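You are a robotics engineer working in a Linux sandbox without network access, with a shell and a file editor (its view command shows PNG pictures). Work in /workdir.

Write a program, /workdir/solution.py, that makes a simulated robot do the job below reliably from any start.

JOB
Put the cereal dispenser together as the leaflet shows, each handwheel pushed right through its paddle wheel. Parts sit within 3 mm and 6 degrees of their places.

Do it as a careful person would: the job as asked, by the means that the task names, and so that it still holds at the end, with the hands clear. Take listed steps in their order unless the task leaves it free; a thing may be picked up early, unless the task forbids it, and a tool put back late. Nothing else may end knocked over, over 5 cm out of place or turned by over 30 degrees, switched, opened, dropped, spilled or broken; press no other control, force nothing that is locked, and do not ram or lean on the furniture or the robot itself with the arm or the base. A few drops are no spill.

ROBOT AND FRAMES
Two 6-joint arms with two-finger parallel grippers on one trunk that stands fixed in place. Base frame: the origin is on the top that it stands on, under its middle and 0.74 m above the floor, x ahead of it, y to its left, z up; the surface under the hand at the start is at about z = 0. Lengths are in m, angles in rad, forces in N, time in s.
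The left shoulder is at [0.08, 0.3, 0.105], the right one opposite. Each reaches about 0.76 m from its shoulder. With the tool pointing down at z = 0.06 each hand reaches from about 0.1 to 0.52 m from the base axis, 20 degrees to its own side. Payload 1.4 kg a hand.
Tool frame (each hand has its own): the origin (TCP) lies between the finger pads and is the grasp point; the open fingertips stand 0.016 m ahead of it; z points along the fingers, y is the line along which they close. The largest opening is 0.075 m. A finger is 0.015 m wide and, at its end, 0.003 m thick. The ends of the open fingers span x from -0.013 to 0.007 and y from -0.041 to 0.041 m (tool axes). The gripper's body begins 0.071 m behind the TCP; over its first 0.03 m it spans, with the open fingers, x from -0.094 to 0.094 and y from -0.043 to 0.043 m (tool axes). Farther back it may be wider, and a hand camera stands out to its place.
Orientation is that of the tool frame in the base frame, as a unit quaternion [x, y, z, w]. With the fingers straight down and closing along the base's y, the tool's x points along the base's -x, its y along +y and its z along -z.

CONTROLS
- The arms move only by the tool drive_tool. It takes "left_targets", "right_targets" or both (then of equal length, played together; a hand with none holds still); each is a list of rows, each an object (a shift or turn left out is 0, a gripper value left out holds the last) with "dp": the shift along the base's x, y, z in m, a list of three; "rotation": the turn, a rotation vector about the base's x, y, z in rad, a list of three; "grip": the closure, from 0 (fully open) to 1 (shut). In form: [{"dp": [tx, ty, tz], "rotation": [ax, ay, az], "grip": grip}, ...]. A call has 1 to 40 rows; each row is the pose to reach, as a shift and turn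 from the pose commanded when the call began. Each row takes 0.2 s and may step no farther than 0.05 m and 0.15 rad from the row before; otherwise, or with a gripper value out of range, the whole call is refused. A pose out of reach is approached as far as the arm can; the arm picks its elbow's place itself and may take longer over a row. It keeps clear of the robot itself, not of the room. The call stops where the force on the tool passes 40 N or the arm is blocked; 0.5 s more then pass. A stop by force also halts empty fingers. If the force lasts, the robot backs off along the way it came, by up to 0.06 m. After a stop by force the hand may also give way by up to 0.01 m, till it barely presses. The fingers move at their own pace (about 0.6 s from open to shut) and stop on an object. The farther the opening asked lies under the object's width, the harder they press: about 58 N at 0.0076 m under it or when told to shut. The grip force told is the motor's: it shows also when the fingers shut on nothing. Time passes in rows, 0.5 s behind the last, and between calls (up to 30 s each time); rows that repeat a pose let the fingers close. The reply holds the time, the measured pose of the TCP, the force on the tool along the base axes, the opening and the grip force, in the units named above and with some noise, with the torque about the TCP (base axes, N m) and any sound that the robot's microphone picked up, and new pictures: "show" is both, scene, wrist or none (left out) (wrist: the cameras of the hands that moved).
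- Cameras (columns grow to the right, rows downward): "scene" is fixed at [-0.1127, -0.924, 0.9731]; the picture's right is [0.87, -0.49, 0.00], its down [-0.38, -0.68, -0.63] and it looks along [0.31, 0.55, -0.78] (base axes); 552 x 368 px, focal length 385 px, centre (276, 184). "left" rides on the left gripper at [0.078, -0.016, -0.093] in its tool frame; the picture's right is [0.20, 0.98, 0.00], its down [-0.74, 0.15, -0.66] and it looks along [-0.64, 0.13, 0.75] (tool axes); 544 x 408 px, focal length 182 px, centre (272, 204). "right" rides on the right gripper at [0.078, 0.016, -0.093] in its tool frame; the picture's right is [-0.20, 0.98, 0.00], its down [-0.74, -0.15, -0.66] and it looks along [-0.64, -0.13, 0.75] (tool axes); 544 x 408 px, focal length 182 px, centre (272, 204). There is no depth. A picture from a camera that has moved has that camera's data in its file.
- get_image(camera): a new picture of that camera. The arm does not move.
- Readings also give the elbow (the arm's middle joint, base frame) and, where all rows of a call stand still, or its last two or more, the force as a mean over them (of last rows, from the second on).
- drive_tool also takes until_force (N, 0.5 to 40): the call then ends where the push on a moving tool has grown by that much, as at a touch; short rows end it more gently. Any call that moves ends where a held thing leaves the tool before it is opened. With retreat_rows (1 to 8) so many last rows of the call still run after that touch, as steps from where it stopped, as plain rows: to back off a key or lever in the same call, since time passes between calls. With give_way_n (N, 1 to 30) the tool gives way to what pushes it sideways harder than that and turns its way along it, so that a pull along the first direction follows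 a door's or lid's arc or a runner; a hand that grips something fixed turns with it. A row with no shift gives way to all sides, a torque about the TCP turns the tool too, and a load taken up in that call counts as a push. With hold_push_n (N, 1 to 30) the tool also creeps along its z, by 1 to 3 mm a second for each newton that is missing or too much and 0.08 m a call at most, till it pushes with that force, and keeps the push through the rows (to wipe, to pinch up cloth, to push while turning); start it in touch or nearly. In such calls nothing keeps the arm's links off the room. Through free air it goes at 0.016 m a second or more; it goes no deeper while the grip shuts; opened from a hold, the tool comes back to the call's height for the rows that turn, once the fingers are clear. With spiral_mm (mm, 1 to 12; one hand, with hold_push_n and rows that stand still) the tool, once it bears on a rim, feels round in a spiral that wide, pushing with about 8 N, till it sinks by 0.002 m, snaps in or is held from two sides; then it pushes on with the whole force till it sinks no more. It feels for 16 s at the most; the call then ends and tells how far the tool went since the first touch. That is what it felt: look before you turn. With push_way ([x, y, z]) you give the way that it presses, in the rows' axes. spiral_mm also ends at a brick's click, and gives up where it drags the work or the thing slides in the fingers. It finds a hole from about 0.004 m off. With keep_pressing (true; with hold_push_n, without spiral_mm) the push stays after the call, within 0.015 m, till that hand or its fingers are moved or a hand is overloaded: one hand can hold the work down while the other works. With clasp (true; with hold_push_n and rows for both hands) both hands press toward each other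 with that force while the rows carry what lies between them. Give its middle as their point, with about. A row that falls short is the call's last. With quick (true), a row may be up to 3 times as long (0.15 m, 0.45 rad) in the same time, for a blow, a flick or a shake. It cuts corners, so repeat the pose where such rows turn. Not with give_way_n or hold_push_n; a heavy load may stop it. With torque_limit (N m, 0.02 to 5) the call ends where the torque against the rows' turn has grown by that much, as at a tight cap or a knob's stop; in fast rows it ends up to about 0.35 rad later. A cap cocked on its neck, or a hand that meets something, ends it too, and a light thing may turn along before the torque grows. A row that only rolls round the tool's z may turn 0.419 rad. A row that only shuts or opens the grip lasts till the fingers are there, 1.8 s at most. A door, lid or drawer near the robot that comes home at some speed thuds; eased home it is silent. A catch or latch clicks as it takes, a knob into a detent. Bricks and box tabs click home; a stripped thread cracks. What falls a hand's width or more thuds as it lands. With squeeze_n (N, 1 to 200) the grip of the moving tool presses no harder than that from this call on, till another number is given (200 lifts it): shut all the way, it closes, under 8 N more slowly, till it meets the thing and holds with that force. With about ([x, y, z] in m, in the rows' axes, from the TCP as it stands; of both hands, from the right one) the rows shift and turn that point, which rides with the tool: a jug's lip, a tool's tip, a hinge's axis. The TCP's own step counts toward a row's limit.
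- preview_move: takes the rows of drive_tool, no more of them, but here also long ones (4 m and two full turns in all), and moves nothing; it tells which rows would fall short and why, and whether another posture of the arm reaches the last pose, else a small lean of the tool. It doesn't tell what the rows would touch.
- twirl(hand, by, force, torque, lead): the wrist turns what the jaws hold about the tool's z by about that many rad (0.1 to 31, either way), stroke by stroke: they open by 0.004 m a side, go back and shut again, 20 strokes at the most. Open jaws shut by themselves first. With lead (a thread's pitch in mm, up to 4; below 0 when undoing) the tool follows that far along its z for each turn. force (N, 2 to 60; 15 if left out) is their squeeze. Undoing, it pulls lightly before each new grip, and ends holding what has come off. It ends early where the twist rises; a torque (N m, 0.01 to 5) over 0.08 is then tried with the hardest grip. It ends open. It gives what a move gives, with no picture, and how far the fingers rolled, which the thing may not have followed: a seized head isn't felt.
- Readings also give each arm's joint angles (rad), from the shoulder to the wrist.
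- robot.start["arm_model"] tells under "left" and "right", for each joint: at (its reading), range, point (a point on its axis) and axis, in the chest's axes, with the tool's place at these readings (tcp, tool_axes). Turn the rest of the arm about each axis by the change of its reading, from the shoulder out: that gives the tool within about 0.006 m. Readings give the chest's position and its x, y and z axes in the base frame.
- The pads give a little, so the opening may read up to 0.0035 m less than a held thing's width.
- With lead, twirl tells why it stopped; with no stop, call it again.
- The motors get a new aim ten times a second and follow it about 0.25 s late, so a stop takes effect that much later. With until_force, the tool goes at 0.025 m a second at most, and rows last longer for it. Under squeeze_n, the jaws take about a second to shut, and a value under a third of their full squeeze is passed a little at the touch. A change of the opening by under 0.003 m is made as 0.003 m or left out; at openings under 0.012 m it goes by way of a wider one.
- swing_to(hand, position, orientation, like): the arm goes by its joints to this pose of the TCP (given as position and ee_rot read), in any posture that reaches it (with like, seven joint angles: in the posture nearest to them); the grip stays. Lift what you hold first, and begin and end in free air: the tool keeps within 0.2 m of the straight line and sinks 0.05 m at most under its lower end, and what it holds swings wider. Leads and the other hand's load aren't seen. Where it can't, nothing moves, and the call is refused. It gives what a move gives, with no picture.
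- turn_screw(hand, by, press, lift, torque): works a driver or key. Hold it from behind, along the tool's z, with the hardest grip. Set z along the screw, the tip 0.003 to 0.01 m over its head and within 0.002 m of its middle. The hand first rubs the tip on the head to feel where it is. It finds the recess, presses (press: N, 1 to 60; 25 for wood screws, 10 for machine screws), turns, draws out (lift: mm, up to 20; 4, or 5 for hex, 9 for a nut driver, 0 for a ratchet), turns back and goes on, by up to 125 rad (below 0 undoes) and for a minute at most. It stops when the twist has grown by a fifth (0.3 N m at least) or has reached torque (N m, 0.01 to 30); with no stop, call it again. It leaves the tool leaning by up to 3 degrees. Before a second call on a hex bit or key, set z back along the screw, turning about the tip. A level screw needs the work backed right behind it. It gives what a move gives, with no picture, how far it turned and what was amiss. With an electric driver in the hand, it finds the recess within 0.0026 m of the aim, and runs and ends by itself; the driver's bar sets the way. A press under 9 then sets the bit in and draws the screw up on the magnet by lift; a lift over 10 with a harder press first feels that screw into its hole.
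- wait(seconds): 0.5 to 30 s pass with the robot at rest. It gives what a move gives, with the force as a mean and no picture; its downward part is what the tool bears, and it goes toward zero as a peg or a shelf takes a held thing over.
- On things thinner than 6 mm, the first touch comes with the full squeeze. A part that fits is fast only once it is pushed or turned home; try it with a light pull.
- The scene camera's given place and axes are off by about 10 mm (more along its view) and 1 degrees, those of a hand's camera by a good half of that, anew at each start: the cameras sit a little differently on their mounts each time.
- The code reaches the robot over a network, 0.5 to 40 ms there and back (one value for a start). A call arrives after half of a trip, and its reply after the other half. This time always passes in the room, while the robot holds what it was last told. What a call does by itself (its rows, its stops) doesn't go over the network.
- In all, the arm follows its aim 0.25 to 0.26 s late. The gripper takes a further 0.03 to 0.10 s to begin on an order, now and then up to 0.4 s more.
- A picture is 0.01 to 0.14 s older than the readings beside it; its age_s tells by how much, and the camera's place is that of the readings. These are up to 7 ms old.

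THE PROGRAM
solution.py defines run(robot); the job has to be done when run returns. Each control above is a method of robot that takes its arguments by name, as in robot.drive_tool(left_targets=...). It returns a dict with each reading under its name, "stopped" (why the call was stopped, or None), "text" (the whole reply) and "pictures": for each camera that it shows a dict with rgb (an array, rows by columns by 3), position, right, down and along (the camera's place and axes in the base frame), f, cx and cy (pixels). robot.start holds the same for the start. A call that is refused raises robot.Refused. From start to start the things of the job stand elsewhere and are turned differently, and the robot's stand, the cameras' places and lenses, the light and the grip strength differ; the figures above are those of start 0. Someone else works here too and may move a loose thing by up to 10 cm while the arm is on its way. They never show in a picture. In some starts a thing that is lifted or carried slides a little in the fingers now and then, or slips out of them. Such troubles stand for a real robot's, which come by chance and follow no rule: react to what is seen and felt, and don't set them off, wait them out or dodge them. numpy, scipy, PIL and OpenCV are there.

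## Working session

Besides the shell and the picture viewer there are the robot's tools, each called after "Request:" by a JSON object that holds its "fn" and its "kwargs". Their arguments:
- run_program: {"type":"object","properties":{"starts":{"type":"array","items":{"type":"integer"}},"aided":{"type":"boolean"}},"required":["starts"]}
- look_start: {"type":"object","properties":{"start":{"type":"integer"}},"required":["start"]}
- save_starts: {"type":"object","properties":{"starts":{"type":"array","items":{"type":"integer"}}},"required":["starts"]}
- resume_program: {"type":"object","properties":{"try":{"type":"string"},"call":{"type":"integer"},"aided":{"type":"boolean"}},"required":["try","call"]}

Start 0 reads:
t: 0.0
left_position: [0.3995, 0.2935, 0.1164]
left_ee_rot: [-0.003, 1.0, -0.008, 0.003]
left_contact_force: [0.2, -0.1, -0.2]
left_torque: [0.01, -0.01, -0.03]
left_finger_gap: 0.0749
left_grip_force: 0.1
left_joint angles: [0.009, 0.431, 0.0, 1.332, 1.372, 1.555, 0.016]
left_elbow: [0.1899, 0.2992, 0.3449]
right_position: [0.3997, -0.293, 0.1226]
right_ee_rot: [0.002, 1.0, 0.009, -0.005]
right_contact_force: [-0.3, 0.3, 0.6]
right_torque: [-0.01, -0.03, -0.08]
right_finger_gap: 0.0749
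right_grip_force: 0.1
right_joint angles: [0.01, 0.447, 0.0, 1.286, 1.415, 1.553, 0.016]
right_elbow: [0.1939, -0.2991, 0.343]
chest position: [-0.0001, -0.0, 0.105]
chest axes: [[1.0, 0.0, 0.0], [0.0, 1.0, 0.0], [0.0, 0.0, 1.0]]
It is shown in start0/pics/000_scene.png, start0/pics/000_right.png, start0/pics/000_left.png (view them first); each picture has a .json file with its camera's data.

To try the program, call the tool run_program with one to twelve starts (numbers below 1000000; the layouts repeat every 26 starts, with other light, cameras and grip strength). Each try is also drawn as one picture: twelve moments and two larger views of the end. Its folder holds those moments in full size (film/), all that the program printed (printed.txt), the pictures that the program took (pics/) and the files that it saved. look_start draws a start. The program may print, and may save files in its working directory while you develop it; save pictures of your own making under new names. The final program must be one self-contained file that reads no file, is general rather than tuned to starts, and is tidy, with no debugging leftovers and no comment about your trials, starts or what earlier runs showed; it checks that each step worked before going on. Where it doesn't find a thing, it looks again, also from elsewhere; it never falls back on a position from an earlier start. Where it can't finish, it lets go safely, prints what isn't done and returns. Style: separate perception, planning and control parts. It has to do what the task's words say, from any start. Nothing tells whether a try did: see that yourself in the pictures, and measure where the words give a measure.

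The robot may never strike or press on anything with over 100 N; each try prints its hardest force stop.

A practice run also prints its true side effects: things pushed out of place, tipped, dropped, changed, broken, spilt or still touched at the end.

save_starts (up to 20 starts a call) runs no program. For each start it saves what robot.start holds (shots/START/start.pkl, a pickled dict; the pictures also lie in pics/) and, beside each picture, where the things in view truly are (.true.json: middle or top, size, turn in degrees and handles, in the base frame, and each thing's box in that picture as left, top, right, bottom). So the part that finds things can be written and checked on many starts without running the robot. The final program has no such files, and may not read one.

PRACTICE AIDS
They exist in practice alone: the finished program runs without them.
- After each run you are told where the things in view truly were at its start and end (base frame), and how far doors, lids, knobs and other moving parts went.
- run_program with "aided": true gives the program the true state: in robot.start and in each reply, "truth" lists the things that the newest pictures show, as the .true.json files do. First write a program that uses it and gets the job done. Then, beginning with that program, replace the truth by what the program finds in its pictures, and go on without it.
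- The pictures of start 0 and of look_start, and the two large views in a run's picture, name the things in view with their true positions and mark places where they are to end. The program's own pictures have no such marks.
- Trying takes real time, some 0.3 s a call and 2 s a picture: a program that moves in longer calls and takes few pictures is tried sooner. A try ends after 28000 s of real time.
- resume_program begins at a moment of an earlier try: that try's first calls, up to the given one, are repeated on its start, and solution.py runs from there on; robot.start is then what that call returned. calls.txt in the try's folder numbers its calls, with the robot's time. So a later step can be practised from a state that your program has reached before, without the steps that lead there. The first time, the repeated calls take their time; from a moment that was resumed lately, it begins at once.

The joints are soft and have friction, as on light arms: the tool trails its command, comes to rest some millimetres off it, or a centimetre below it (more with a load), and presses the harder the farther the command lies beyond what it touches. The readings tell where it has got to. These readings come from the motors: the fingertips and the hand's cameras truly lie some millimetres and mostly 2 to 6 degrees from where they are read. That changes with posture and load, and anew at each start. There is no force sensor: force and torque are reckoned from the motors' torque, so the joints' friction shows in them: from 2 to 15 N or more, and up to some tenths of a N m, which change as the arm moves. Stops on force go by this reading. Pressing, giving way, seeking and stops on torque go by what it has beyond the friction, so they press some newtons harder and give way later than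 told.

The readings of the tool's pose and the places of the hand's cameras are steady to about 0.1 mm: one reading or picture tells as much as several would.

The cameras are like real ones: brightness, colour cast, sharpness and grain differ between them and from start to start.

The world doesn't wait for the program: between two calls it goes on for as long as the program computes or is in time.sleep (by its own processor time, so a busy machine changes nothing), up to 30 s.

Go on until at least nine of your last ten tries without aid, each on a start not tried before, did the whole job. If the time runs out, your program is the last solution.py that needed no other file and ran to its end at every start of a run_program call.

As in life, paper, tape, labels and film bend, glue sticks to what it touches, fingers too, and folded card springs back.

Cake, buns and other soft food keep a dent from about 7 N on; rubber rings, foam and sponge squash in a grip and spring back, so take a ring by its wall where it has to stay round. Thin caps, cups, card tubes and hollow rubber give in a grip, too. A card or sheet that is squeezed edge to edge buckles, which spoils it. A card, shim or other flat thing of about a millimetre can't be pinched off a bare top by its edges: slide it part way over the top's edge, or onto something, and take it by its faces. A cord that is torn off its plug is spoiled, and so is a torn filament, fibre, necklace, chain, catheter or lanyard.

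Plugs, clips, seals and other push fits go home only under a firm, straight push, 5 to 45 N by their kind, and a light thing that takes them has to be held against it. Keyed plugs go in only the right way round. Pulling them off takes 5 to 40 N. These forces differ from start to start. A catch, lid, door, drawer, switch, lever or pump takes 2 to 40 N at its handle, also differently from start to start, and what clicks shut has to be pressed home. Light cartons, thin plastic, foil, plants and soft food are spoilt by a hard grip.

```bash
cd /workdir; ls -laR . | head -50; cat start0/pics/*.json; nproc; free -g; python3 -V; pip list 2>/dev/null
```

```text
.:
total 16
drwxr-xr-x  4 agent agent 4096 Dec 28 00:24 .
drwxr-xr-x 22 root  root  4096 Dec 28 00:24 ..
drwxr-xr-x  2 agent agent 4096 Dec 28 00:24 pics
drwxr-xr-x  3 agent agent 4096 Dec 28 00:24 start0

./pics:
total 8
drwxr-xr-x 2 agent agent 4096 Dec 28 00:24 .
drwxr-xr-x 4 agent agent 4096 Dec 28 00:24 ..

./start0:
total 12
drwxr-xr-x 3 agent agent 4096 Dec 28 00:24 .
drwxr-xr-x 4 agent agent 4096 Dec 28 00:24 ..
drwxr-xr-x 2 agent agent 4096 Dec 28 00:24 pics

./start0/pics:
total 1036
drwxr-xr-x 2 agent agent   4096 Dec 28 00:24 .
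drwxr-xr-x 3 agent agent   4096 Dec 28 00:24 ..
-rw-r--r-- 1 agent agent    195 Jan  1  1970 000_left.json
-rw-r--r-- 1 agent agent 343422 Jan  1  1970 000_left.png
-rw-r--r-- 1 agent agent    199 Jan  1  1970 000_right.json
-rw-r--r-- 1 agent agent 344350 Jan  1  1970 000_right.png
-rw-r--r-- 1 agent agent    198 Jan  1  1970 000_scene.json
-rw-r--r-- 1 agent agent 344558 Jan  1  1970 000_scene.png
{"position": [0.3229, 0.279, 0.2088], "right": [-0.2109, 0.9774, -0.0169], "down": [0.7351, 0.17, 0.6563], "along": [0.6443, 0.126, -0.7543], "f": 181.7, "cx": 272.0, "cy": 204.0, "age_s": 0.104}{"position": [0.3234, -0.2772, 0.2171], "right": [0.2072, 0.9782, 0.0148], "down": [0.7442, -0.1674, 0.6466], "along": [0.635, -0.1229, -0.7626], "f": 181.7, "cx": 272.0, "cy": 204.0, "age_s": 0.115}{"position": [-0.1127, -0.924, 0.9731], "right": [0.8723, -0.489, 0.0], "down": [-0.3796, -0.6773, -0.6302], "along": [0.3081, 0.5497, -0.7765], "f": 384.6, "cx": 276.0, "cy": 184.0, "age_s": 0.092}2
               total        used        free      shared  buff/cache   available
Mem:               3           0           3           0           0           3
Swap:              0           0           0
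Python 3.13.15
```

View /workdir/start0/pics/000_scene.png

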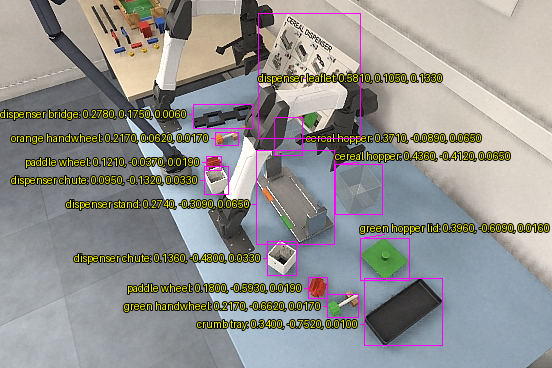

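View /workdir/start0/pics/000_right.png

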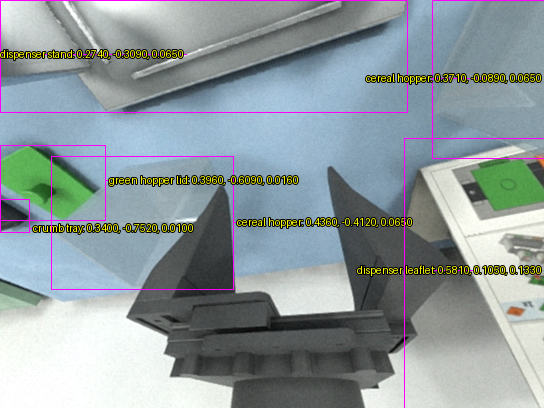

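View /workdir/start0/pics/000_left.png

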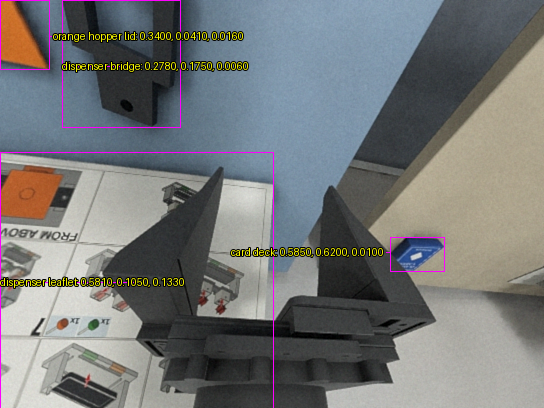

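Request:
{"fn": "save_starts", "kwargs": {"starts": [0,1,2,3,4,5,6,7,8,9,10,11,12]}}

```text
shots/0: start.pkl, pics/000_scene.true.json, pics/000_right.true.json, pics/000_left.true.json
shots/1: start.pkl, pics/000_scene.true.json, pics/000_right.true.json, pics/000_left.true.json
shots/2: start.pkl, pics/000_scene.true.json, pics/000_right.true.json, pics/000_left.true.json
shots/3: start.pkl, pics/000_scene.true.json, pics/000_right.true.json, pics/000_left.true.json
start 4: the simulator could not run this start; take another
shots/5: start.pkl, pics/000_scene.true.json, pics/000_right.true.json, pics/000_left.true.json
shots/6: start.pkl, pics/000_scene.true.json, pics/000_right.true.json, pics/000_left.true.json
shots/7: start.pkl, pics/000_scene.true.json, pics/000_right.true.json, pics/000_left.true.json
shots/8: start.pkl, pics/000_scene.true.json, pics/000_right.true.json, pics/000_left.true.json
shots/9: start.pkl, pics/000_scene.true.json, pics/000_right.true.json, pics/000_left.true.json
shots/10: start.pkl, pics/000_scene.true.json, pics/000_right.true.json, pics/000_left.true.json
shots/11: start.pkl, pics/000_scene.true.json, pics/000_right.true.json, pics/000_left.true.json
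shots/12: start.pkl, pics/000_scene.true.json, pics/000_right.true.json, pics/000_left.true.json
```

Request:
{"fn": "look_start", "kwargs": {"start": 1}}

```text
t: 0.0
left_position: [0.398, 0.2921, 0.1251]
left_ee_rot: [-0.005, 1.0, -0.01, -0.002]
left_contact_force: [0.7, 0.0, 0.0]
left_torque: [0.01, 0.01, -0.01]
left_finger_gap: 0.0749
left_grip_force: 0.1
left_joint angles: [0.012, 0.436, 0.0, 1.293, 1.415, 1.552, 0.021]
left_elbow: [0.191, 0.298, 0.344]
right_position: [0.1623, -0.5435, 0.1252]
right_ee_rot: [0.007, 1.0, -0.008, 0.003]
right_contact_force: [-0.2, -0.6, 0.6]
right_torque: [0.0, 0.05, 0.01]
right_finger_gap: 0.0749
right_grip_force: 0.0
right_joint angles: [-1.03, 0.031, 0.0, 1.792, 1.3, 1.574, -1.016]
right_elbow: [0.0751, -0.3241, 0.369]
chest position: [0.0, -0.0002, 0.1049]
chest axes: [[1.0, 0.0, 0.0], [0.0, 1.0, 0.0], [0.0, 0.0, 1.0]]
pictures: runs/002_start1/pics/000_scene.png, runs/002_start1/pics/000_right.png, runs/002_start1/pics/000_left.png
```

Request:
{"fn": "save_starts", "kwargs": {"starts": [13,14,15,16,17,18,19,20,21,22,23,24,25,30]}}

```text
shots/13: start.pkl, pics/000_scene.true.json, pics/000_right.true.json, pics/000_left.true.json
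shots/14: start.pkl, pics/000_scene.true.json, pics/000_right.true.json, pics/000_left.true.json
shots/15: start.pkl, pics/000_scene.true.json, pics/000_right.true.json, pics/000_left.true.json
shots/16: start.pkl, pics/000_scene.true.json, pics/000_right.true.json, pics/000_left.true.json
shots/17: start.pkl, pics/000_scene.true.json, pics/000_right.true.json, pics/000_left.true.json
shots/18: start.pkl, pics/000_scene.true.json, pics/000_right.true.json, pics/000_left.true.json
shots/19: start.pkl, pics/000_scene.true.json, pics/000_right.true.json, pics/000_left.true.json
shots/20: start.pkl, pics/000_scene.true.json, pics/000_right.true.json, pics/000_left.true.json
shots/21: start.pkl, pics/000_scene.true.json, pics/000_right.true.json, pics/000_left.true.json
shots/22: start.pkl, pics/000_scene.true.json, pics/000_right.true.json, pics/000_left.true.json
shots/23: start.pkl, pics/000_scene.true.json, pics/000_right.true.json, pics/000_left.true.json
shots/24: start.pkl, pics/000_scene.true.json, pics/000_right.true.json, pics/000_left.true.json
shots/25: start.pkl, pics/000_scene.true.json, pics/000_right.true.json, pics/000_left.true.json
start 30: the simulator could not run this start; take another
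```

```bash
cd /workdir; ls -R shots/0; cat shots/0/pics/000_scene.true.json; echo; python3 -c "
import pickle
d=pickle.load(open('shots/0/start.pkl','rb'))
for k,v in d.items():
    if k=='pictures':
        for c,p in v.items(): print(c,{a:(b if a!='rgb' else b.shape) for a,b in p.items()})
    else: print(k,':',v)
"; python3 -c "
import numpy,scipy,cv2,PIL;print(numpy.__version__,scipy.__version__,cv2.__version__,PIL.__version__)"; python3 -c "import matplotlib"; python3 -c "import numba"; which gcc g++ cc; python3 -c "import sys,os;print([os.listdir(p) for p in sys.path if 'site-packages' in p])"
```

```text
shots/0:
pics
start.pkl

shots/0/pics:
000_left.json
000_left.png
000_left.true.json
000_right.json
000_right.png
000_right.true.json
000_scene.json
000_scene.png
000_scene.true.json
{"time_s": 0.0, "things": [{"name": "dispenser stand", "centre": [0.274, -0.309, 0.065], "size": [0.28, 0.124, 0.13], "yaw": -90.0, "tilt": 0, "foot_top_z": [0.0, 0.13], "box": [256, 150, 334, 244]}, {"name": "crumb tray", "centre": [0.34, -0.752, 0.01], "size": [0.2, 0.08, 0.02], "yaw": 3.0, "tilt": 0, "foot_top_z": [0.0, 0.02], "box": [364, 278, 442, 345]}, {"name": "dispenser bridge", "centre": [0.278, 0.175, 0.006], "size": [0.28, 0.072, 0.012], "yaw": -12.0, "tilt": 0, "foot_top_z": [0.0, 0.012], "box": [193, 104, 252, 128]}, {"name": "dispenser chute", "centre": [0.095, -0.132, 0.033], "size": [0.058, 0.058, 0.066], "yaw": -93.0, "tilt": 0, "foot_top_z": [0.0, 0.066], "box": [204, 166, 228, 194]}, {"name": "paddle wheel", "centre": [0.121, -0.037, 0.019], "size": [0.042, 0.038, 0.051], "yaw": -99.0, "tilt": 90, "foot_top_z": [0.0, 0.038], "box": [206, 156, 221, 170]}, {"name": "orange handwheel", "centre": [0.217, 0.062, 0.017], "size": [0.034, 0.034, 0.085], "yaw": -90.0, "tilt":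 90, "foot_top_z": [0.0, 0.034], "box": [215, 132, 238, 145]}, {"name": "cereal hopper", "centre": [0.371, -0.089, 0.065], "size": [0.095, 0.095, 0.13], "yaw": -103.0, "tilt": 0, "foot_top_z": [0.0, 0.13], "box": [274, 117, 302, 155]}, {"name": "orange hopper lid", "centre": [0.34, 0.041, 0.016], "size": [0.097, 0.097, 0.032], "yaw": -88.0, "tilt": 0, "foot_top_z": [0.0, 0.032]}, {"name": "dispenser chute", "centre": [0.136, -0.48, 0.033], "size": [0.058, 0.058, 0.066], "yaw": -67.0, "tilt": 0, "foot_top_z": [0.0, 0.066], "box": [267, 241, 296, 275]}, {"name": "paddle wheel", "centre": [0.18, -0.593, 0.019], "size": [0.042, 0.038, 0.051], "yaw": -53.0, "tilt": 90, "foot_top_z": [0.0, 0.038], "box": [308, 277, 327, 298]}, {"name": "green handwheel", "centre": [0.217, -0.662, 0.017], "size": [0.034, 0.034, 0.085], "yaw": -90.0, "tilt": 90, "foot_top_z": [0.0, 0.034], "box": [327, 294, 358, 317]}, {"name": "cereal hopper", "centre": [0.436, -0.412, 0.065], "size": [0.095, 0.095, 0.13], "yaw": -97.0, "tilt": 0, "foot_top_z": [0.0, 0.13], "box": [335, 164, 382, 214]}, {"name": "green hopper lid", "centre": [0.396, -0.609, 0.016], "size": [0.097, 0.097, 0.032], "yaw": -84.0, "tilt": 0, "foot_top_z": [0.0, 0.032], "box": [360, 238, 409, 280]}, {"name": "dispenser leaflet", "centre": [0.581, 0.105, 0.133], "size": [0.42, 0.193, 0.265], "yaw": -86.0, "tilt": 0, "foot_top_z": [0.0, 0.265], "box": [258, 13, 360, 138]}, {"name": "card deck", "centre": [0.585, 0.62, 0.01], "size": [0.066, 0.092, 0.019], "yaw": -83.0, "tilt": 0, "foot_top_z": [0.0, 0.019]}]}
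stopped : None
text : t: 0.0
left_position: [0.3995, 0.2935, 0.1164]
left_ee_rot: [-0.003, 1.0, -0.008, 0.003]
left_contact_force: [0.2, -0.1, -0.2]
left_torque: [0.01, -0.01, -0.03]
left_finger_gap: 0.0749
left_grip_force: 0.1
left_joint angles: [0.009, 0.431, 0.0, 1.332, 1.372, 1.555, 0.016]
left_elbow: [0.1899, 0.2992, 0.3449]
right_position: [0.3997, -0.293, 0.1226]
right_ee_rot: [0.002, 1.0, 0.009, -0.005]
right_contact_force: [-0.3, 0.3, 0.6]
right_torque: [-0.01, -0.03, -0.08]
right_finger_gap: 0.0749
right_grip_force: 0.1
right_joint angles: [0.01, 0.447, 0.0, 1.286, 1.415, 1.553, 0.016]
right_elbow: [0.1939, -0.2991, 0.343]
chest position: [-0.0001, -0.0, 0.105]
chest axes: [[1.0, 0.0, 0.0], [0.0, 1.0, 0.0], [0.0, 0.0, 1.0]]
t : 0.0
left_position : [0.3995, 0.2935, 0.1164]
left_ee_rot : [-0.003, 1.0, -0.008, 0.003]
left_contact_force : [0.2, -0.1, -0.2]
left_torque : [0.01, -0.01, -0.03]
left_finger_gap : 0.0749
left_grip_force : 0.1
left_joint angles : [0.009, 0.431, 0.0, 1.332, 1.372, 1.555, 0.016]
left_elbow : [0.1899, 0.2992, 0.3449]
right_position : [0.3997, -0.293, 0.1226]
right_ee_rot : [0.002, 1.0, 0.009, -0.005]
right_contact_force : [-0.3, 0.3, 0.6]
right_torque : [-0.01, -0.03, -0.08]
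right_finger_gap : 0.0749
right_grip_force : 0.1
right_joint angles : [0.01, 0.447, 0.0, 1.286, 1.415, 1.553, 0.016]
right_elbow : [0.1939, -0.2991, 0.343]
chest position : [-0.0001, -0.0, 0.105]
chest axes : [[1.0, 0.0, 0.0], [0.0, 1.0, 0.0], [0.0, 0.0, 1.0]]
scene {'position': array([-0.1127, -0.924 ,  0.9731]), 'right': array([ 0.8723, -0.489 ,  0.    ]), 'down': array([-0.3796, -0.6773, -0.6302]), 'along': array([ 0.3081,  0.5497, -0.7765]), 'f': 384.6, 'cx': 276.0, 'cy': 184.0, 'age_s': 0.092, 'rgb': (368, 552, 3)}
right {'position': array([ 0.3234, -0.2772,  0.2171]), 'right': array([0.2072, 0.9782, 0.0148]), 'down': array([ 0.7442, -0.1674,  0.6466]), 'along': array([ 0.635 , -0.1229, -0.7626]), 'f': 181.7, 'cx': 272.0, 'cy': 204.0, 'age_s': 0.115, 'rgb': (408, 544, 3)}
left {'position': array([0.3229, 0.279 , 0.2088]), 'right': array([-0.2109,  0.9774, -0.0169]), 'down': array([0.7351, 0.17  , 0.6563]), 'along': array([ 0.6443,  0.126 , -0.7543]), 'f': 181.7, 'cx': 272.0, 'cy': 204.0, 'age_s': 0.104, 'rgb': (408, 544, 3)}
arm_model : {'left': {'at': [0.00942, 0.43162, 0.0, 1.33256, 1.37235, 1.55474, 0.01553], 'range': [[-2.58309, 3.01942], [-1.53589, 2.05949], [0.0, 0.0], [0.03491, 3.05433], [-1.53589, 1.53589], [0.03491, 3.10669], [-2.05949, 2.05949]], 'point': [[0.06, 0.3, -0.0409], [0.08, 0.2998, 0.0], [0.08, 0.2998, 0.0], [0.1904, 0.2988, 0.2398], [0.4424, 0.2964, 0.2516], [0.4823, 0.2961, 0.1778], [0.4429, 0.2959, 0.1423]], 'axis': [[0.0, 0.0, -1.0], [0.0094, 1.0, 0.0], [0.0, 0.0, 0.0], [0.0094, 1.0, 0.0], [0.0094, 1.0, 0.0], [0.9999, -0.0093, 0.005], [-0.0049, 0.0161, 0.9999]], 'slides': [False, False, False, False, False, False, False], 'tcp': [0.3996, 0.2935, 0.0112], 'tool_axes': [[-1.0, -0.0062, -0.0048], [-0.0062, 0.9999, -0.0161], [0.0049, -0.0161, -0.9999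]]}, 'right': {'at': [0.00995, 0.44733, 0.0, 1.28683, 1.41546, 1.55317, 0.01588], 'range': [[-2.58309, 3.01942], [-1.53589, 2.05949], [0.0, 0.0], [0.03491, 3.05433], [-1.53589, 1.53589], [0.03491, 3.10669], [-2.05949, 2.05949]], 'point': [[0.06, -0.3, -0.0409], [0.08, -0.2998, 0.0], [0.08, -0.2998, 0.0], [0.1942, -0.2986, 0.2381], [0.4457, -0.2961, 0.2574], [0.4846, -0.2957, 0.1831], [0.4448, -0.2955, 0.1481]], 'axis': [[0.0, 0.0, 1.0], [-0.01, 1.0, 0.0], [0.0, 0.0, 0.0], [-0.01, 1.0, 0.0], [-0.01, 1.0, 0.0], [-0.9999, -0.01, 0.008], [-0.0081, 0.0176, -0.9998]], 'slides': [False, False, False, False, False, False, False], 'tcp': [0.3997, -0.293, 0.0175], 'tool_axes': [[-1.0, 0.0058, 0.0082], [0.006, 0.9998, 0.0175], [-0.0081, 0.0176, -0.9998]]}}
2.3.5 1.16.1 4.12.0 12.3.0
[['numpy.libs', 'mujoco', 'glfw', 'absl', 'numpy', 'mujoco.libs', 'pyopengl-3.1.10.dist-info', 'scipy', 'scipy-1.16.1.dist-info', 'pillow-12.3.0.dist-info', 'fsspec-2024.12.0.dist-info', 'fsspec', 'numpy-2.3.5.dist-info', 'importlib_resources', 'absl_py-2.2.2.dist-info', 'etils', 'glfw-2.10.0.dist-info', 'OpenGL', 'zipp', 'mujoco-3.10.0.dist-info', '__pycache__', 'PIL', 'pillow.libs', 'etils-1.12.0.dist-info', 'typing_extensions-4.15.0.dist-info', 'typing_extensions.py', 'importlib_resources-6.4.4.dist-info', 'zipp-3.21.0.dist-info', 'scipy.libs']]Traceback (most recent call last):
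  File "<string>", line 1, in <module>
    import matplotlib
ModuleNotFoundError: No module named 'matplotlib'
Traceback (most recent call last):
  File "<string>", line 1, in <module>
    import numba
ModuleNotFoundError: No module named 'numba'
which: no gcc in (/usr/local/sbin:/usr/local/bin:/usr/sbin:/usr/bin:/sbin:/bin)
which: no g++ in (/usr/local/sbin:/usr/local/bin:/usr/sbin:/usr/bin:/sbin:/bin)
which: no cc in (/usr/local/sbin:/usr/local/bin:/usr/sbin:/usr/bin:/sbin:/bin)
```

View /workdir/runs/002_start1/pics/000_scene.png

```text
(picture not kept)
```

```bash
cd /workdir; mkdir -p tools view; cat > tools/lay.py <<'E'
import pickle,json,glob,os
import numpy as np
from PIL import Image, ImageDraw
ids=sorted(int(os.path.basename(p)) for p in glob.glob('shots/*') if os.path.exists(p+'/start.pkl'))
for i in ids:
    d=pickle.load(open(f'shots/{i}/start.pkl','rb'))
    T={}
    for c in ['scene','left','right']:
        for t in json.load(open(f'shots/{i}/pics/000_{c}.true.json'))['things']:
            T[(t['name'],tuple(t['centre']))]=t
    s=d['pictures']['scene']
    print('=====',i,'cam',s['position'],s['along'],s['f'],'L',d['left_position'],'R',d['right_position'],d['chest position'], d['arm_model']['left']['point'][0])
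    for k,t in sorted(T.items()):
        print('   %-22s'%t['name'],t['centre'],t['size'],t['yaw'],t['tilt'],'' if 'box' in t else 'nobox', {a:b for a,b in t.items() if a not in('name','centre','size','yaw','tilt','box','foot_top_z')} or '')
for j in range(0,len(ids),9):
    im=Image.new('RGB',(552*3,368*3))
    for n,i in enumerate(ids[j:j+9]):
        d=pickle.load(open(f'shots/{i}/start.pkl','rb'))
        a=Image.fromarray(d['pictures']['scene']['rgb']); ImageDraw.Draw(a).text((5,5),str(i),fill=(255,0,0))
        im.paste(a,(552*(n%3),368*(n//3)))
    im.save(f'view/m{j//9}.png')
E
python3 tools/lay.py > view/lay.txt; head -120 view/lay.txt; grep ===== view/lay.txt
```

```text
===== 0 cam [-0.1127 -0.924   0.9731] [ 0.3081  0.5497 -0.7765] 384.6 L [0.3995, 0.2935, 0.1164] R [0.3997, -0.293, 0.1226] [-0.0001, -0.0, 0.105] [0.06, 0.3, -0.0409]
   card deck              [0.585, 0.62, 0.01] [0.066, 0.092, 0.019] -83.0 0 nobox 
   cereal hopper          [0.371, -0.089, 0.065] [0.095, 0.095, 0.13] -103.0 0  
   cereal hopper          [0.436, -0.412, 0.065] [0.095, 0.095, 0.13] -97.0 0  
   crumb tray             [0.34, -0.752, 0.01] [0.2, 0.08, 0.02] 3.0 0  
   dispenser bridge       [0.278, 0.175, 0.006] [0.28, 0.072, 0.012] -12.0 0 nobox 
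   dispenser chute        [0.095, -0.132, 0.033] [0.058, 0.058, 0.066] -93.0 0 nobox 
   dispenser chute        [0.136, -0.48, 0.033] [0.058, 0.058, 0.066] -67.0 0 nobox 
   dispenser leaflet      [0.581, 0.105, 0.133] [0.42, 0.193, 0.265] -86.0 0  
   dispenser stand        [0.274, -0.309, 0.065] [0.28, 0.124, 0.13] -90.0 0  
   green handwheel        [0.217, -0.662, 0.017] [0.034, 0.034, 0.085] -90.0 90 nobox 
   green hopper lid       [0.396, -0.609, 0.016] [0.097, 0.097, 0.032] -84.0 0  
   orange handwheel       [0.217, 0.062, 0.017] [0.034, 0.034, 0.085] -90.0 90 nobox 
   orange hopper lid      [0.34, 0.041, 0.016] [0.097, 0.097, 0.032] -88.0 0 nobox 
   paddle wheel           [0.121, -0.037, 0.019] [0.042, 0.038, 0.051] -99.0 90 nobox 
   paddle wheel           [0.18, -0.593, 0.019] [0.042, 0.038, 0.051] -53.0 90 nobox 
===== 1 cam [-0.8179 -1.2511  1.1766] [ 0.5835  0.5639 -0.5844] 505.5 L [0.398, 0.2921, 0.1251] R [0.1623, -0.5435, 0.1252] [0.0, -0.0002, 0.1049] [0.06, 0.3, -0.0409]
   cereal hopper          [0.394, 0.025, 0.065] [0.095, 0.095, 0.13] -87.0 0 nobox 
   cereal hopper          [0.431, -0.319, 0.065] [0.095, 0.095, 0.13] -114.0 0  
   crumb tray             [0.265, -0.661, 0.01] [0.2, 0.08, 0.02] -3.0 0  
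   dispenser bridge       [0.281, 0.29, 0.006] [0.28, 0.072, 0.012] -19.0 0 nobox 
   dispenser chute        [0.133, 0.01, 0.033] [0.058, 0.058, 0.066] -100.0 0 nobox 
   dispenser chute        [0.166, -0.41, 0.033] [0.058, 0.058, 0.066] -77.0 0  
   dispenser leaflet      [0.584, 0.126, 0.133] [0.42, 0.193, 0.265] -93.0 0  
   dispenser stand        [0.255, -0.199, 0.065] [0.28, 0.124, 0.13] -81.0 0  
   green handwheel        [0.217, -0.562, 0.017] [0.034, 0.034, 0.085] -90.0 90  
   green hopper lid       [0.403, -0.465, 0.016] [0.097, 0.097, 0.032] -101.0 0  
   orange handwheel       [0.217, 0.162, 0.017] [0.034, 0.034, 0.085] -90.0 90 nobox 
   orange hopper lid      [0.33, 0.142, 0.016] [0.097, 0.097, 0.032] -90.0 0 nobox 
   paddle wheel           [0.135, -0.484, 0.019] [0.042, 0.038, 0.051] -95.0 90  
   paddle wheel           [0.296, 0.053, 0.019] [0.042, 0.038, 0.051] -99.0 90 nobox 
===== 2 cam [-0.2461 -0.7109  1.0317] [ 0.4211  0.4233 -0.8022] 397.3 L [0.4003, 0.2925, 0.1172] R [0.3884, -0.2178, 0.1241] [-0.0001, 0.0002, 0.1049] [0.06, 0.3, -0.0409]
   cereal hopper          [0.362, -0.082, 0.065] [0.095, 0.095, 0.13] -74.0 0  
   cereal hopper          [0.382, -0.385, 0.065] [0.095, 0.095, 0.13] -123.0 0  
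   crumb tray             [0.249, -0.678, 0.01] [0.2, 0.08, 0.02] 18.0 0 nobox 
   dispenser bridge       [0.322, 0.276, 0.006] [0.28, 0.072, 0.012] 7.0 0 nobox 
   dispenser chute        [0.099, -0.047, 0.033] [0.058, 0.058, 0.066] -71.0 0 nobox 
   dispenser chute        [0.179, -0.405, 0.033] [0.058, 0.058, 0.066] -105.0 0 nobox 
   dispenser leaflet      [0.596, 0.16, 0.133] [0.42, 0.193, 0.265] -92.0 0  
   dispenser stand        [0.222, -0.207, 0.065] [0.28, 0.124, 0.13] -90.0 0  
   green handwheel        [0.217, -0.562, 0.017] [0.034, 0.034, 0.085] -90.0 90 nobox 
   green hopper lid       [0.33, -0.542, 0.016] [0.097, 0.097, 0.032] -90.0 0  
   orange handwheel       [0.217, 0.162, 0.017] [0.034, 0.034, 0.085] -90.0 90 nobox 
   orange hopper lid      [0.37, 0.087, 0.016] [0.097, 0.097, 0.032] -91.0 0  
   paddle wheel           [0.139, -0.49, 0.019] [0.042, 0.038, 0.051] -68.0 90 nobox 
   paddle wheel           [0.268, 0.072, 0.019] [0.042, 0.038, 0.051] -74.0 90 nobox 
===== 3 cam [-0.342  -1.0038  1.2622] [ 0.3628  0.4838 -0.7965] 505.5 L [0.4004, 0.293, 0.1234] R [0.1628, -0.5446, 0.1231] [-0.0001, -0.0001, 0.105] [0.06, 0.3, -0.0409]
   cereal hopper          [0.399, -0.417, 0.065] [0.095, 0.095, 0.13] -70.0 0  
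   cereal hopper          [0.421, -0.112, 0.065] [0.095, 0.095, 0.13] -66.0 0 nobox 
   crumb tray             [0.213, -0.707, 0.01] [0.2, 0.08, 0.02] -16.0 0  
   dispenser bridge       [0.293, 0.285, 0.006] [0.28, 0.072, 0.012] -1.0 0 nobox 
   dispenser chute        [0.171, 0.019, 0.033] [0.058, 0.058, 0.066] -92.0 0 nobox 
   dispenser chute        [0.265, -0.412, 0.033] [0.058, 0.058, 0.066] -84.0 0  
   dispenser leaflet      [0.571, 0.184, 0.133] [0.42, 0.193, 0.265] -91.0 0 nobox 
   dispenser stand        [0.245, -0.199, 0.065] [0.28, 0.124, 0.13] -84.0 0  
   green handwheel        [0.217, -0.562, 0.017] [0.034, 0.034, 0.085] -90.0 90  
   green hopper lid       [0.357, -0.573, 0.016] [0.097, 0.097, 0.032] -92.0 0  
   orange handwheel       [0.217, 0.162, 0.017] [0.034, 0.034, 0.085] -90.0 90 nobox 
   orange hopper lid      [0.382, 0.129, 0.016] [0.097, 0.097, 0.032] -81.0 0 nobox 
   paddle wheel           [0.118, 0.1, 0.019] [0.042, 0.038, 0.051] -106.0 90 nobox 
   paddle wheel           [0.13, -0.415, 0.019] [0.042, 0.038, 0.051] -66.0 90  
===== 5 cam [-0.2898  0.6072  1.1446] [ 0.3957 -0.5105 -0.7634] 505.5 L [0.4001, 0.2925, 0.1283] R [0.3999, -0.2921, 0.1214] [-0.0, 0.0001, 0.1047] [0.06, 0.3, -0.0409]
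   card deck              [0.585, 0.62, 0.01] [0.066, 0.092, 0.019] -83.0 0 nobox 
   cereal hopper          [0.371, -0.084, 0.065] [0.095, 0.095, 0.13] -76.0 0  
   cereal hopper          [0.458, -0.467, 0.065] [0.095, 0.095, 0.13] -66.0 0  
   crumb tray             [0.203, -0.764, 0.01] [0.2, 0.08, 0.02] 6.0 0 nobox 
   dispenser bridge       [0.209, 0.175, 0.006] [0.28, 0.072, 0.012] 1.0 0 nobox 
   dispenser chute        [0.101, -0.439, 0.033] [0.058, 0.058, 0.066] -98.0 0 nobox 
   dispenser chute        [0.119, -0.108, 0.033] [0.058, 0.058, 0.066] -125.0 0 nobox 
   dispenser leaflet      [0.591, 0.028, 0.133] [0.42, 0.193, 0.265] -85.0 0  
   dispenser stand        [0.236, -0.309, 0.065] [0.28, 0.124, 0.13] -87.0 0  
   green handwheel        [0.217, -0.662, 0.017] [0.034, 0.034, 0.085] -90.0 90 nobox 
   green hopper lid       [0.344, -0.624, 0.016] [0.097, 0.097, 0.032] -104.0 0  
   orange handwheel       [0.217, 0.062, 0.017] [0.034, 0.034, 0.085] -90.0 90 nobox 
   orange hopper lid      [0.377, 0.045, 0.016] [0.097, 0.097, 0.032] -96.0 0  
   paddle wheel           [0.183, -0.498, 0.019] [0.042, 0.038, 0.051] -114.0 90 nobox 
   paddle wheel           [0.244, -0.086, 0.019] [0.042, 0.038, 0.051] -96.0 90 nobox 
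===== 6 cam [-0.1822  0.4843  0.8361] [ 0.448  -0.6012 -0.6617] 505.5 L [0.3995, 0.2922, 0.116] R [0.3998, -0.2918, 0.1226] [-0.0001, 0.0, 0.1052] [0.06, 0.3, -0.0409]
   card deck              [0.585, 0.62, 0.01] [0.066, 0.092, 0.019] -83.0 0 nobox 
   cereal hopper          [0.321, -0.075, 0.065] [0.095, 0.095, 0.13] -87.0 0  
   cereal hopper          [0.426, -0.489, 0.065] [0.095, 0.095, 0.13] -85.0 0  
   crumb tray             [0.278, -0.786, 0.01] [0.2, 0.08, 0.02] -23.0 0 nobox 
   dispenser bridge       [0.252, 0.188, 0.006] [0.28, 0.072, 0.012] -10.0 0 nobox 
   dispenser chute        [0.147, -0.534, 0.033] [0.058, 0.058, 0.066] -90.0 0 nobox 
   dispenser chute        [0.155, -0.1, 0.033] [0.058, 0.058, 0.066] -77.0 0 nobox 
   dispenser leaflet      [0.602, -0.021, 0.133] [0.42, 0.193, 0.265] -89.0 0  
   dispenser stand        [0.269, -0.302, 0.065] [0.28, 0.124, 0.13] -99.0 0  
   green handwheel        [0.217, -0.662, 0.017] [0.034, 0.034, 0.085] -90.0 90 nobox 
   green hopper lid       [0.352, -0.635, 0.016] [0.097, 0.097, 0.032] -80.0 0  
   orange handwheel       [0.217, 0.062, 0.017] [0.034, 0.034, 0.085] -90.0 90 nobox 
   orange hopper lid      [0.349, 0.054, 0.016] [0.097, 0.097, 0.032] -95.0 0 nobox 
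   paddle wheel           [0.117, -0.611, 0.019] [0.042, 0.038, 0.051] -75.0 90 nobox 
   paddle wheel           [0.147, -0.007, 0.019] [0.042, 0.038, 0.051] -87.0 90 nobox 
===== 7 cam [-0.2025 -0.6236  1.0093] [ 0.4175  0.3362 -0.8442] 361.5 L [0.3991, 0.293, 0.1196] R [0.3993, -0.2932, 0.1263] [0.0, 0.0, 0.1051] [0.06, 0.3, -0.0409]
   cereal hopper          [0.325, -0.318, 0.065] [0.095, 0.095, 0.13] -94.0 0  
   cereal hopper          [0.387, -0.031, 0.065] [0.095, 0.095, 0.13] -76.0 0  
   crumb tray             [0.187, -0.698, 0.01] [0.2, 0.08, 0.02] 2.0 0 nobox 
   dispenser bridge       [0.268, 0.281, 0.006] [0.28, 0.072, 0.012] 11.0 0 nobox 
   dispenser chute        [0.189, 0.002, 0.033] [0.058, 0.058, 0.066] -92.0 0 nobox 
   dispenser chute        [0.222, -0.387, 0.033] [0.058, 0.058, 0.066] -87.0 0 nobox 
   dispenser leaflet      [0.582, 0.134, 0.133] [0.42, 0.193, 0.265] -94.0 0  
   dispenser stand        [0.191, -0.196, 0.065] [0.28, 0.124, 0.13] -91.0 0 nobox 
   green handwheel        [0.217, -0.562, 0.017] [0.034, 0.034, 0.085] -90.0 90 nobox 
   green hopper lid       [0.442, -0.537, 0.016] [0.097, 0.097, 0.032] -83.0 0  
   orange handwheel       [0.217, 0.162, 0.017] [0.034, 0.034, 0.085] -90.0 90 nobox 
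   orange hopper lid      [0.345, 0.121, 0.016] [0.097, 0.097, 0.032] -116.0 0 nobox 
   paddle wheel           [0.219, 0.085, 0.019] [0.042, 0.038, 0.051] -77.0 90 nobox 
   paddle wheel           [0.332, -0.417, 0.019] [0.042, 0.038, 0.051] -79.0 90  
===== 8 cam [-0.485  -0.9249  1.1967] [ 0.483   0.458  -0.7463] 500.3 L [0.3999, 0.2926, 0.1139] R [0.1619, -0.543, 0.1221] [0.0001, 0.0002, 0.105] [0.06, 0.3, -0.0409]
   cereal hopper          [0.327, 0.021, 0.065] [0.095, 0.095, 0.13] -87.0 0 nobox 
   cereal hopper          [0.442, -0.292, 0.065] [0.095, 0.095, 0.13] -96.0 0  
   crumb tray             [0.18, -0.703, 0.01] [0.2, 0.08, 0.02] 20.0 0  
   dispenser bridge       [0.275, 0.309, 0.006] [0.28, 0.072, 0.012] 0.0 0 nobox 
   dispenser chute        [0.155, 0.004, 0.033] [0.058, 0.058, 0.066] -85.0 0 nobox 
   dispenser chute        [0.25, -0.412, 0.033] [0.058, 0.058, 0.066] -81.0 0  
   dispenser leaflet      [0.589, 0.156, 0.133] [0.42, 0.193, 0.265] -96.0 0  
   dispenser stand        [0.225, -0.204, 0.065] [0.28, 0.124, 0.13] -80.0 0  
   green handwheel        [0.217, -0.562, 0.017] [0.034, 0.034, 0.085] -90.0 90  
   green hopper lid       [0.379, -0.55, 0.016] [0.097, 0.097, 0.032] -71.0 0  
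   orange handwheel       [0.217, 0.162, 0.017] [0.034, 0.034, 0.085] -90.0 90 nobox 
===== 0 cam [-0.1127 -0.924   0.9731] [ 0.3081  0.5497 -0.7765] 384.6 L [0.3995, 0.2935, 0.1164] R [0.3997, -0.293, 0.1226] [-0.0001, -0.0, 0.105] [0.06, 0.3, -0.0409]
===== 1 cam [-0.8179 -1.2511  1.1766] [ 0.5835  0.5639 -0.5844] 505.5 L [0.398, 0.2921, 0.1251] R [0.1623, -0.5435, 0.1252] [0.0, -0.0002, 0.1049] [0.06, 0.3, -0.0409]
===== 2 cam [-0.2461 -0.7109  1.0317] [ 0.4211  0.4233 -0.8022] 397.3 L [0.4003, 0.2925, 0.1172] R [0.3884, -0.2178, 0.1241] [-0.0001, 0.0002, 0.1049] [0.06, 0.3, -0.0409]
===== 3 cam [-0.342  -1.0038  1.2622] [ 0.3628  0.4838 -0.7965] 505.5 L [0.4004, 0.293, 0.1234] R [0.1628, -0.5446, 0.1231] [-0.0001, -0.0001, 0.105] [0.06, 0.3, -0.0409]
===== 5 cam [-0.2898  0.6072  1.1446] [ 0.3957 -0.5105 -0.7634] 505.5 L [0.4001, 0.2925, 0.1283] R [0.3999, -0.2921, 0.1214] [-0.0, 0.0001, 0.1047] [0.06, 0.3, -0.0409]
===== 6 cam [-0.1822  0.4843  0.8361] [ 0.448  -0.6012 -0.6617] 505.5 L [0.3995, 0.2922, 0.116] R [0.3998, -0.2918, 0.1226] [-0.0001, 0.0, 0.1052] [0.06, 0.3, -0.0409]
===== 7 cam [-0.2025 -0.6236  1.0093] [ 0.4175  0.3362 -0.8442] 361.5 L [0.3991, 0.293, 0.1196] R [0.3993, -0.2932, 0.1263] [0.0, 0.0, 0.1051] [0.06, 0.3, -0.0409]
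===== 8 cam [-0.485  -0.9249  1.1967] [ 0.483   0.458  -0.7463] 500.3 L [0.3999, 0.2926, 0.1139] R [0.1619, -0.543, 0.1221] [0.0001, 0.0002, 0.105] [0.06, 0.3, -0.0409]
===== 9 cam [-0.3141 -0.9048  1.3295] [ 0.3854  0.4216 -0.8208] 486.5 L [0.3994, 0.292, 0.1151] R [0.4007, -0.2925, 0.1224] [0.0001, -0.0001, 0.1048] [0.06, 0.3, -0.0409]
===== 10 cam [-0.2233  0.2558  0.9899] [ 0.4037 -0.3725 -0.8356] 424.1 L [0.3995, 0.292, 0.1132] R [0.3994, -0.2919, 0.1229] [0.0002, 0.0001, 0.1048] [0.06, 0.3, -0.0409]
===== 11 cam [-0.6121 -1.2271  1.3209] [ 0.4568  0.5625 -0.6892] 505.5 L [0.3986, 0.2922, 0.1177] R [0.162, -0.5441, 0.1254] [-0.0001, 0.0001, 0.1049] [0.06, 0.3, -0.0409]
===== 12 cam [-0.2642 -0.7682  0.9363] [ 0.4419  0.4354 -0.7843] 357.8 L [0.3995, 0.2924, 0.1279] R [0.3998, -0.2928, 0.122] [0.0, 0.0, 0.1049] [0.06, 0.3, -0.0409]
===== 13 cam [-0.0851 -0.9306  0.9104] [ 0.2838  0.5863 -0.7588] 344.8 L [0.3998, 0.2912, 0.1151] R [0.4004, -0.2932, 0.1227] [0.0, 0.0001, 0.105] [0.06, 0.3, -0.0409]
===== 14 cam [-0.4162  0.2626  0.8592] [ 0.5935 -0.3941 -0.7017] 505.5 L [0.3993, 0.2926, 0.1237] R [0.398, -0.2923, 0.1175] [0.0, 0.0001, 0.105] [0.06, 0.3, -0.0409]
===== 15 cam [-0.2644 -0.7518  1.0196] [ 0.4476  0.364  -0.8168] 390.0 L [0.3979, 0.292, 0.1094] R [0.4002, -0.2931, 0.1221] [-0.0001, 0.0, 0.1048] [0.06, 0.3, -0.0409]
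===== 16 cam [-0.1619  0.1652  1.043 ] [ 0.39   -0.3366 -0.8571] 474.1 L [0.4002, 0.2922, 0.1148] R [0.3989, -0.2931, 0.1223] [-0.0002, 0.0001, 0.105] [0.06, 0.3, -0.0409]
===== 17 cam [-0.2228 -1.1119  1.2203] [ 0.3057  0.5482 -0.7785] 446.5 L [0.4001, 0.2921, 0.118] R [0.3989, -0.2925, 0.1245] [-0.0001, 0.0001, 0.1048] [0.06, 0.3, -0.0409]
===== 18 cam [-0.3734 -1.0117  1.1856] [ 0.45    0.5172 -0.728 ] 505.5 L [0.3999, 0.2931, 0.1179] R [0.4, -0.2925, 0.1248] [-0.0001, -0.0, 0.1051] [0.06, 0.3, -0.0409]
===== 19 cam [-0.4246 -0.9527  1.2078] [ 0.4668  0.4518 -0.7603] 505.5 L [0.3997, 0.2926, 0.1152] R [0.1821, -0.6209, 0.116] [0.0, -0.0001, 0.1051] [0.06, 0.3, -0.0409]
===== 20 cam [-0.0688  0.419   0.9459] [ 0.3003 -0.5137 -0.8037] 418.1 L [0.3993, 0.2932, 0.1284] R [0.3993, -0.2919, 0.1219] [-0.0, 0.0, 0.1049] [0.06, 0.3, -0.0409]
===== 21 cam [-0.2726 -0.7584  0.911 ] [ 0.4319  0.4531 -0.7798] 351.1 L [0.4002, 0.2922, 0.1193] R [0.3887, -0.2191, 0.1259] [0.0, 0.0001, 0.105] [0.06, 0.3, -0.0409]
===== 22 cam [-0.2094 -0.9794  1.231 ] [ 0.3458  0.5064 -0.79  ] 489.0 L [0.3981, 0.2928, 0.1166] R [0.1829, -0.6231, 0.1324] [0.0001, 0.0001, 0.1049] [0.06, 0.3, -0.0409]
===== 23 cam [-0.3135 -1.1483  1.079 ] [ 0.433   0.6017 -0.6712] 505.5 L [0.4005, 0.2929, 0.1271] R [0.3804, -0.4049, 0.1271] [0.0001, 0.0001, 0.1051] [0.06, 0.3, -0.0409]
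===== 24 cam [-0.1731 -0.7908  0.927 ] [ 0.3459  0.4917 -0.7991] 347.2 L [0.3984, 0.2918, 0.1164] R [0.3992, -0.2923, 0.1228] [-0.0, 0.0001, 0.1049] [0.06, 0.3, -0.0409]
===== 25 cam [-0.4187 -0.9853  1.244 ] [ 0.4677  0.4304 -0.772 ] 504.8 L [0.4004, 0.2919, 0.1164] R [0.4005, -0.2927, 0.1235] [0.0, 0.0001, 0.105] [0.06, 0.3, -0.0409]
```

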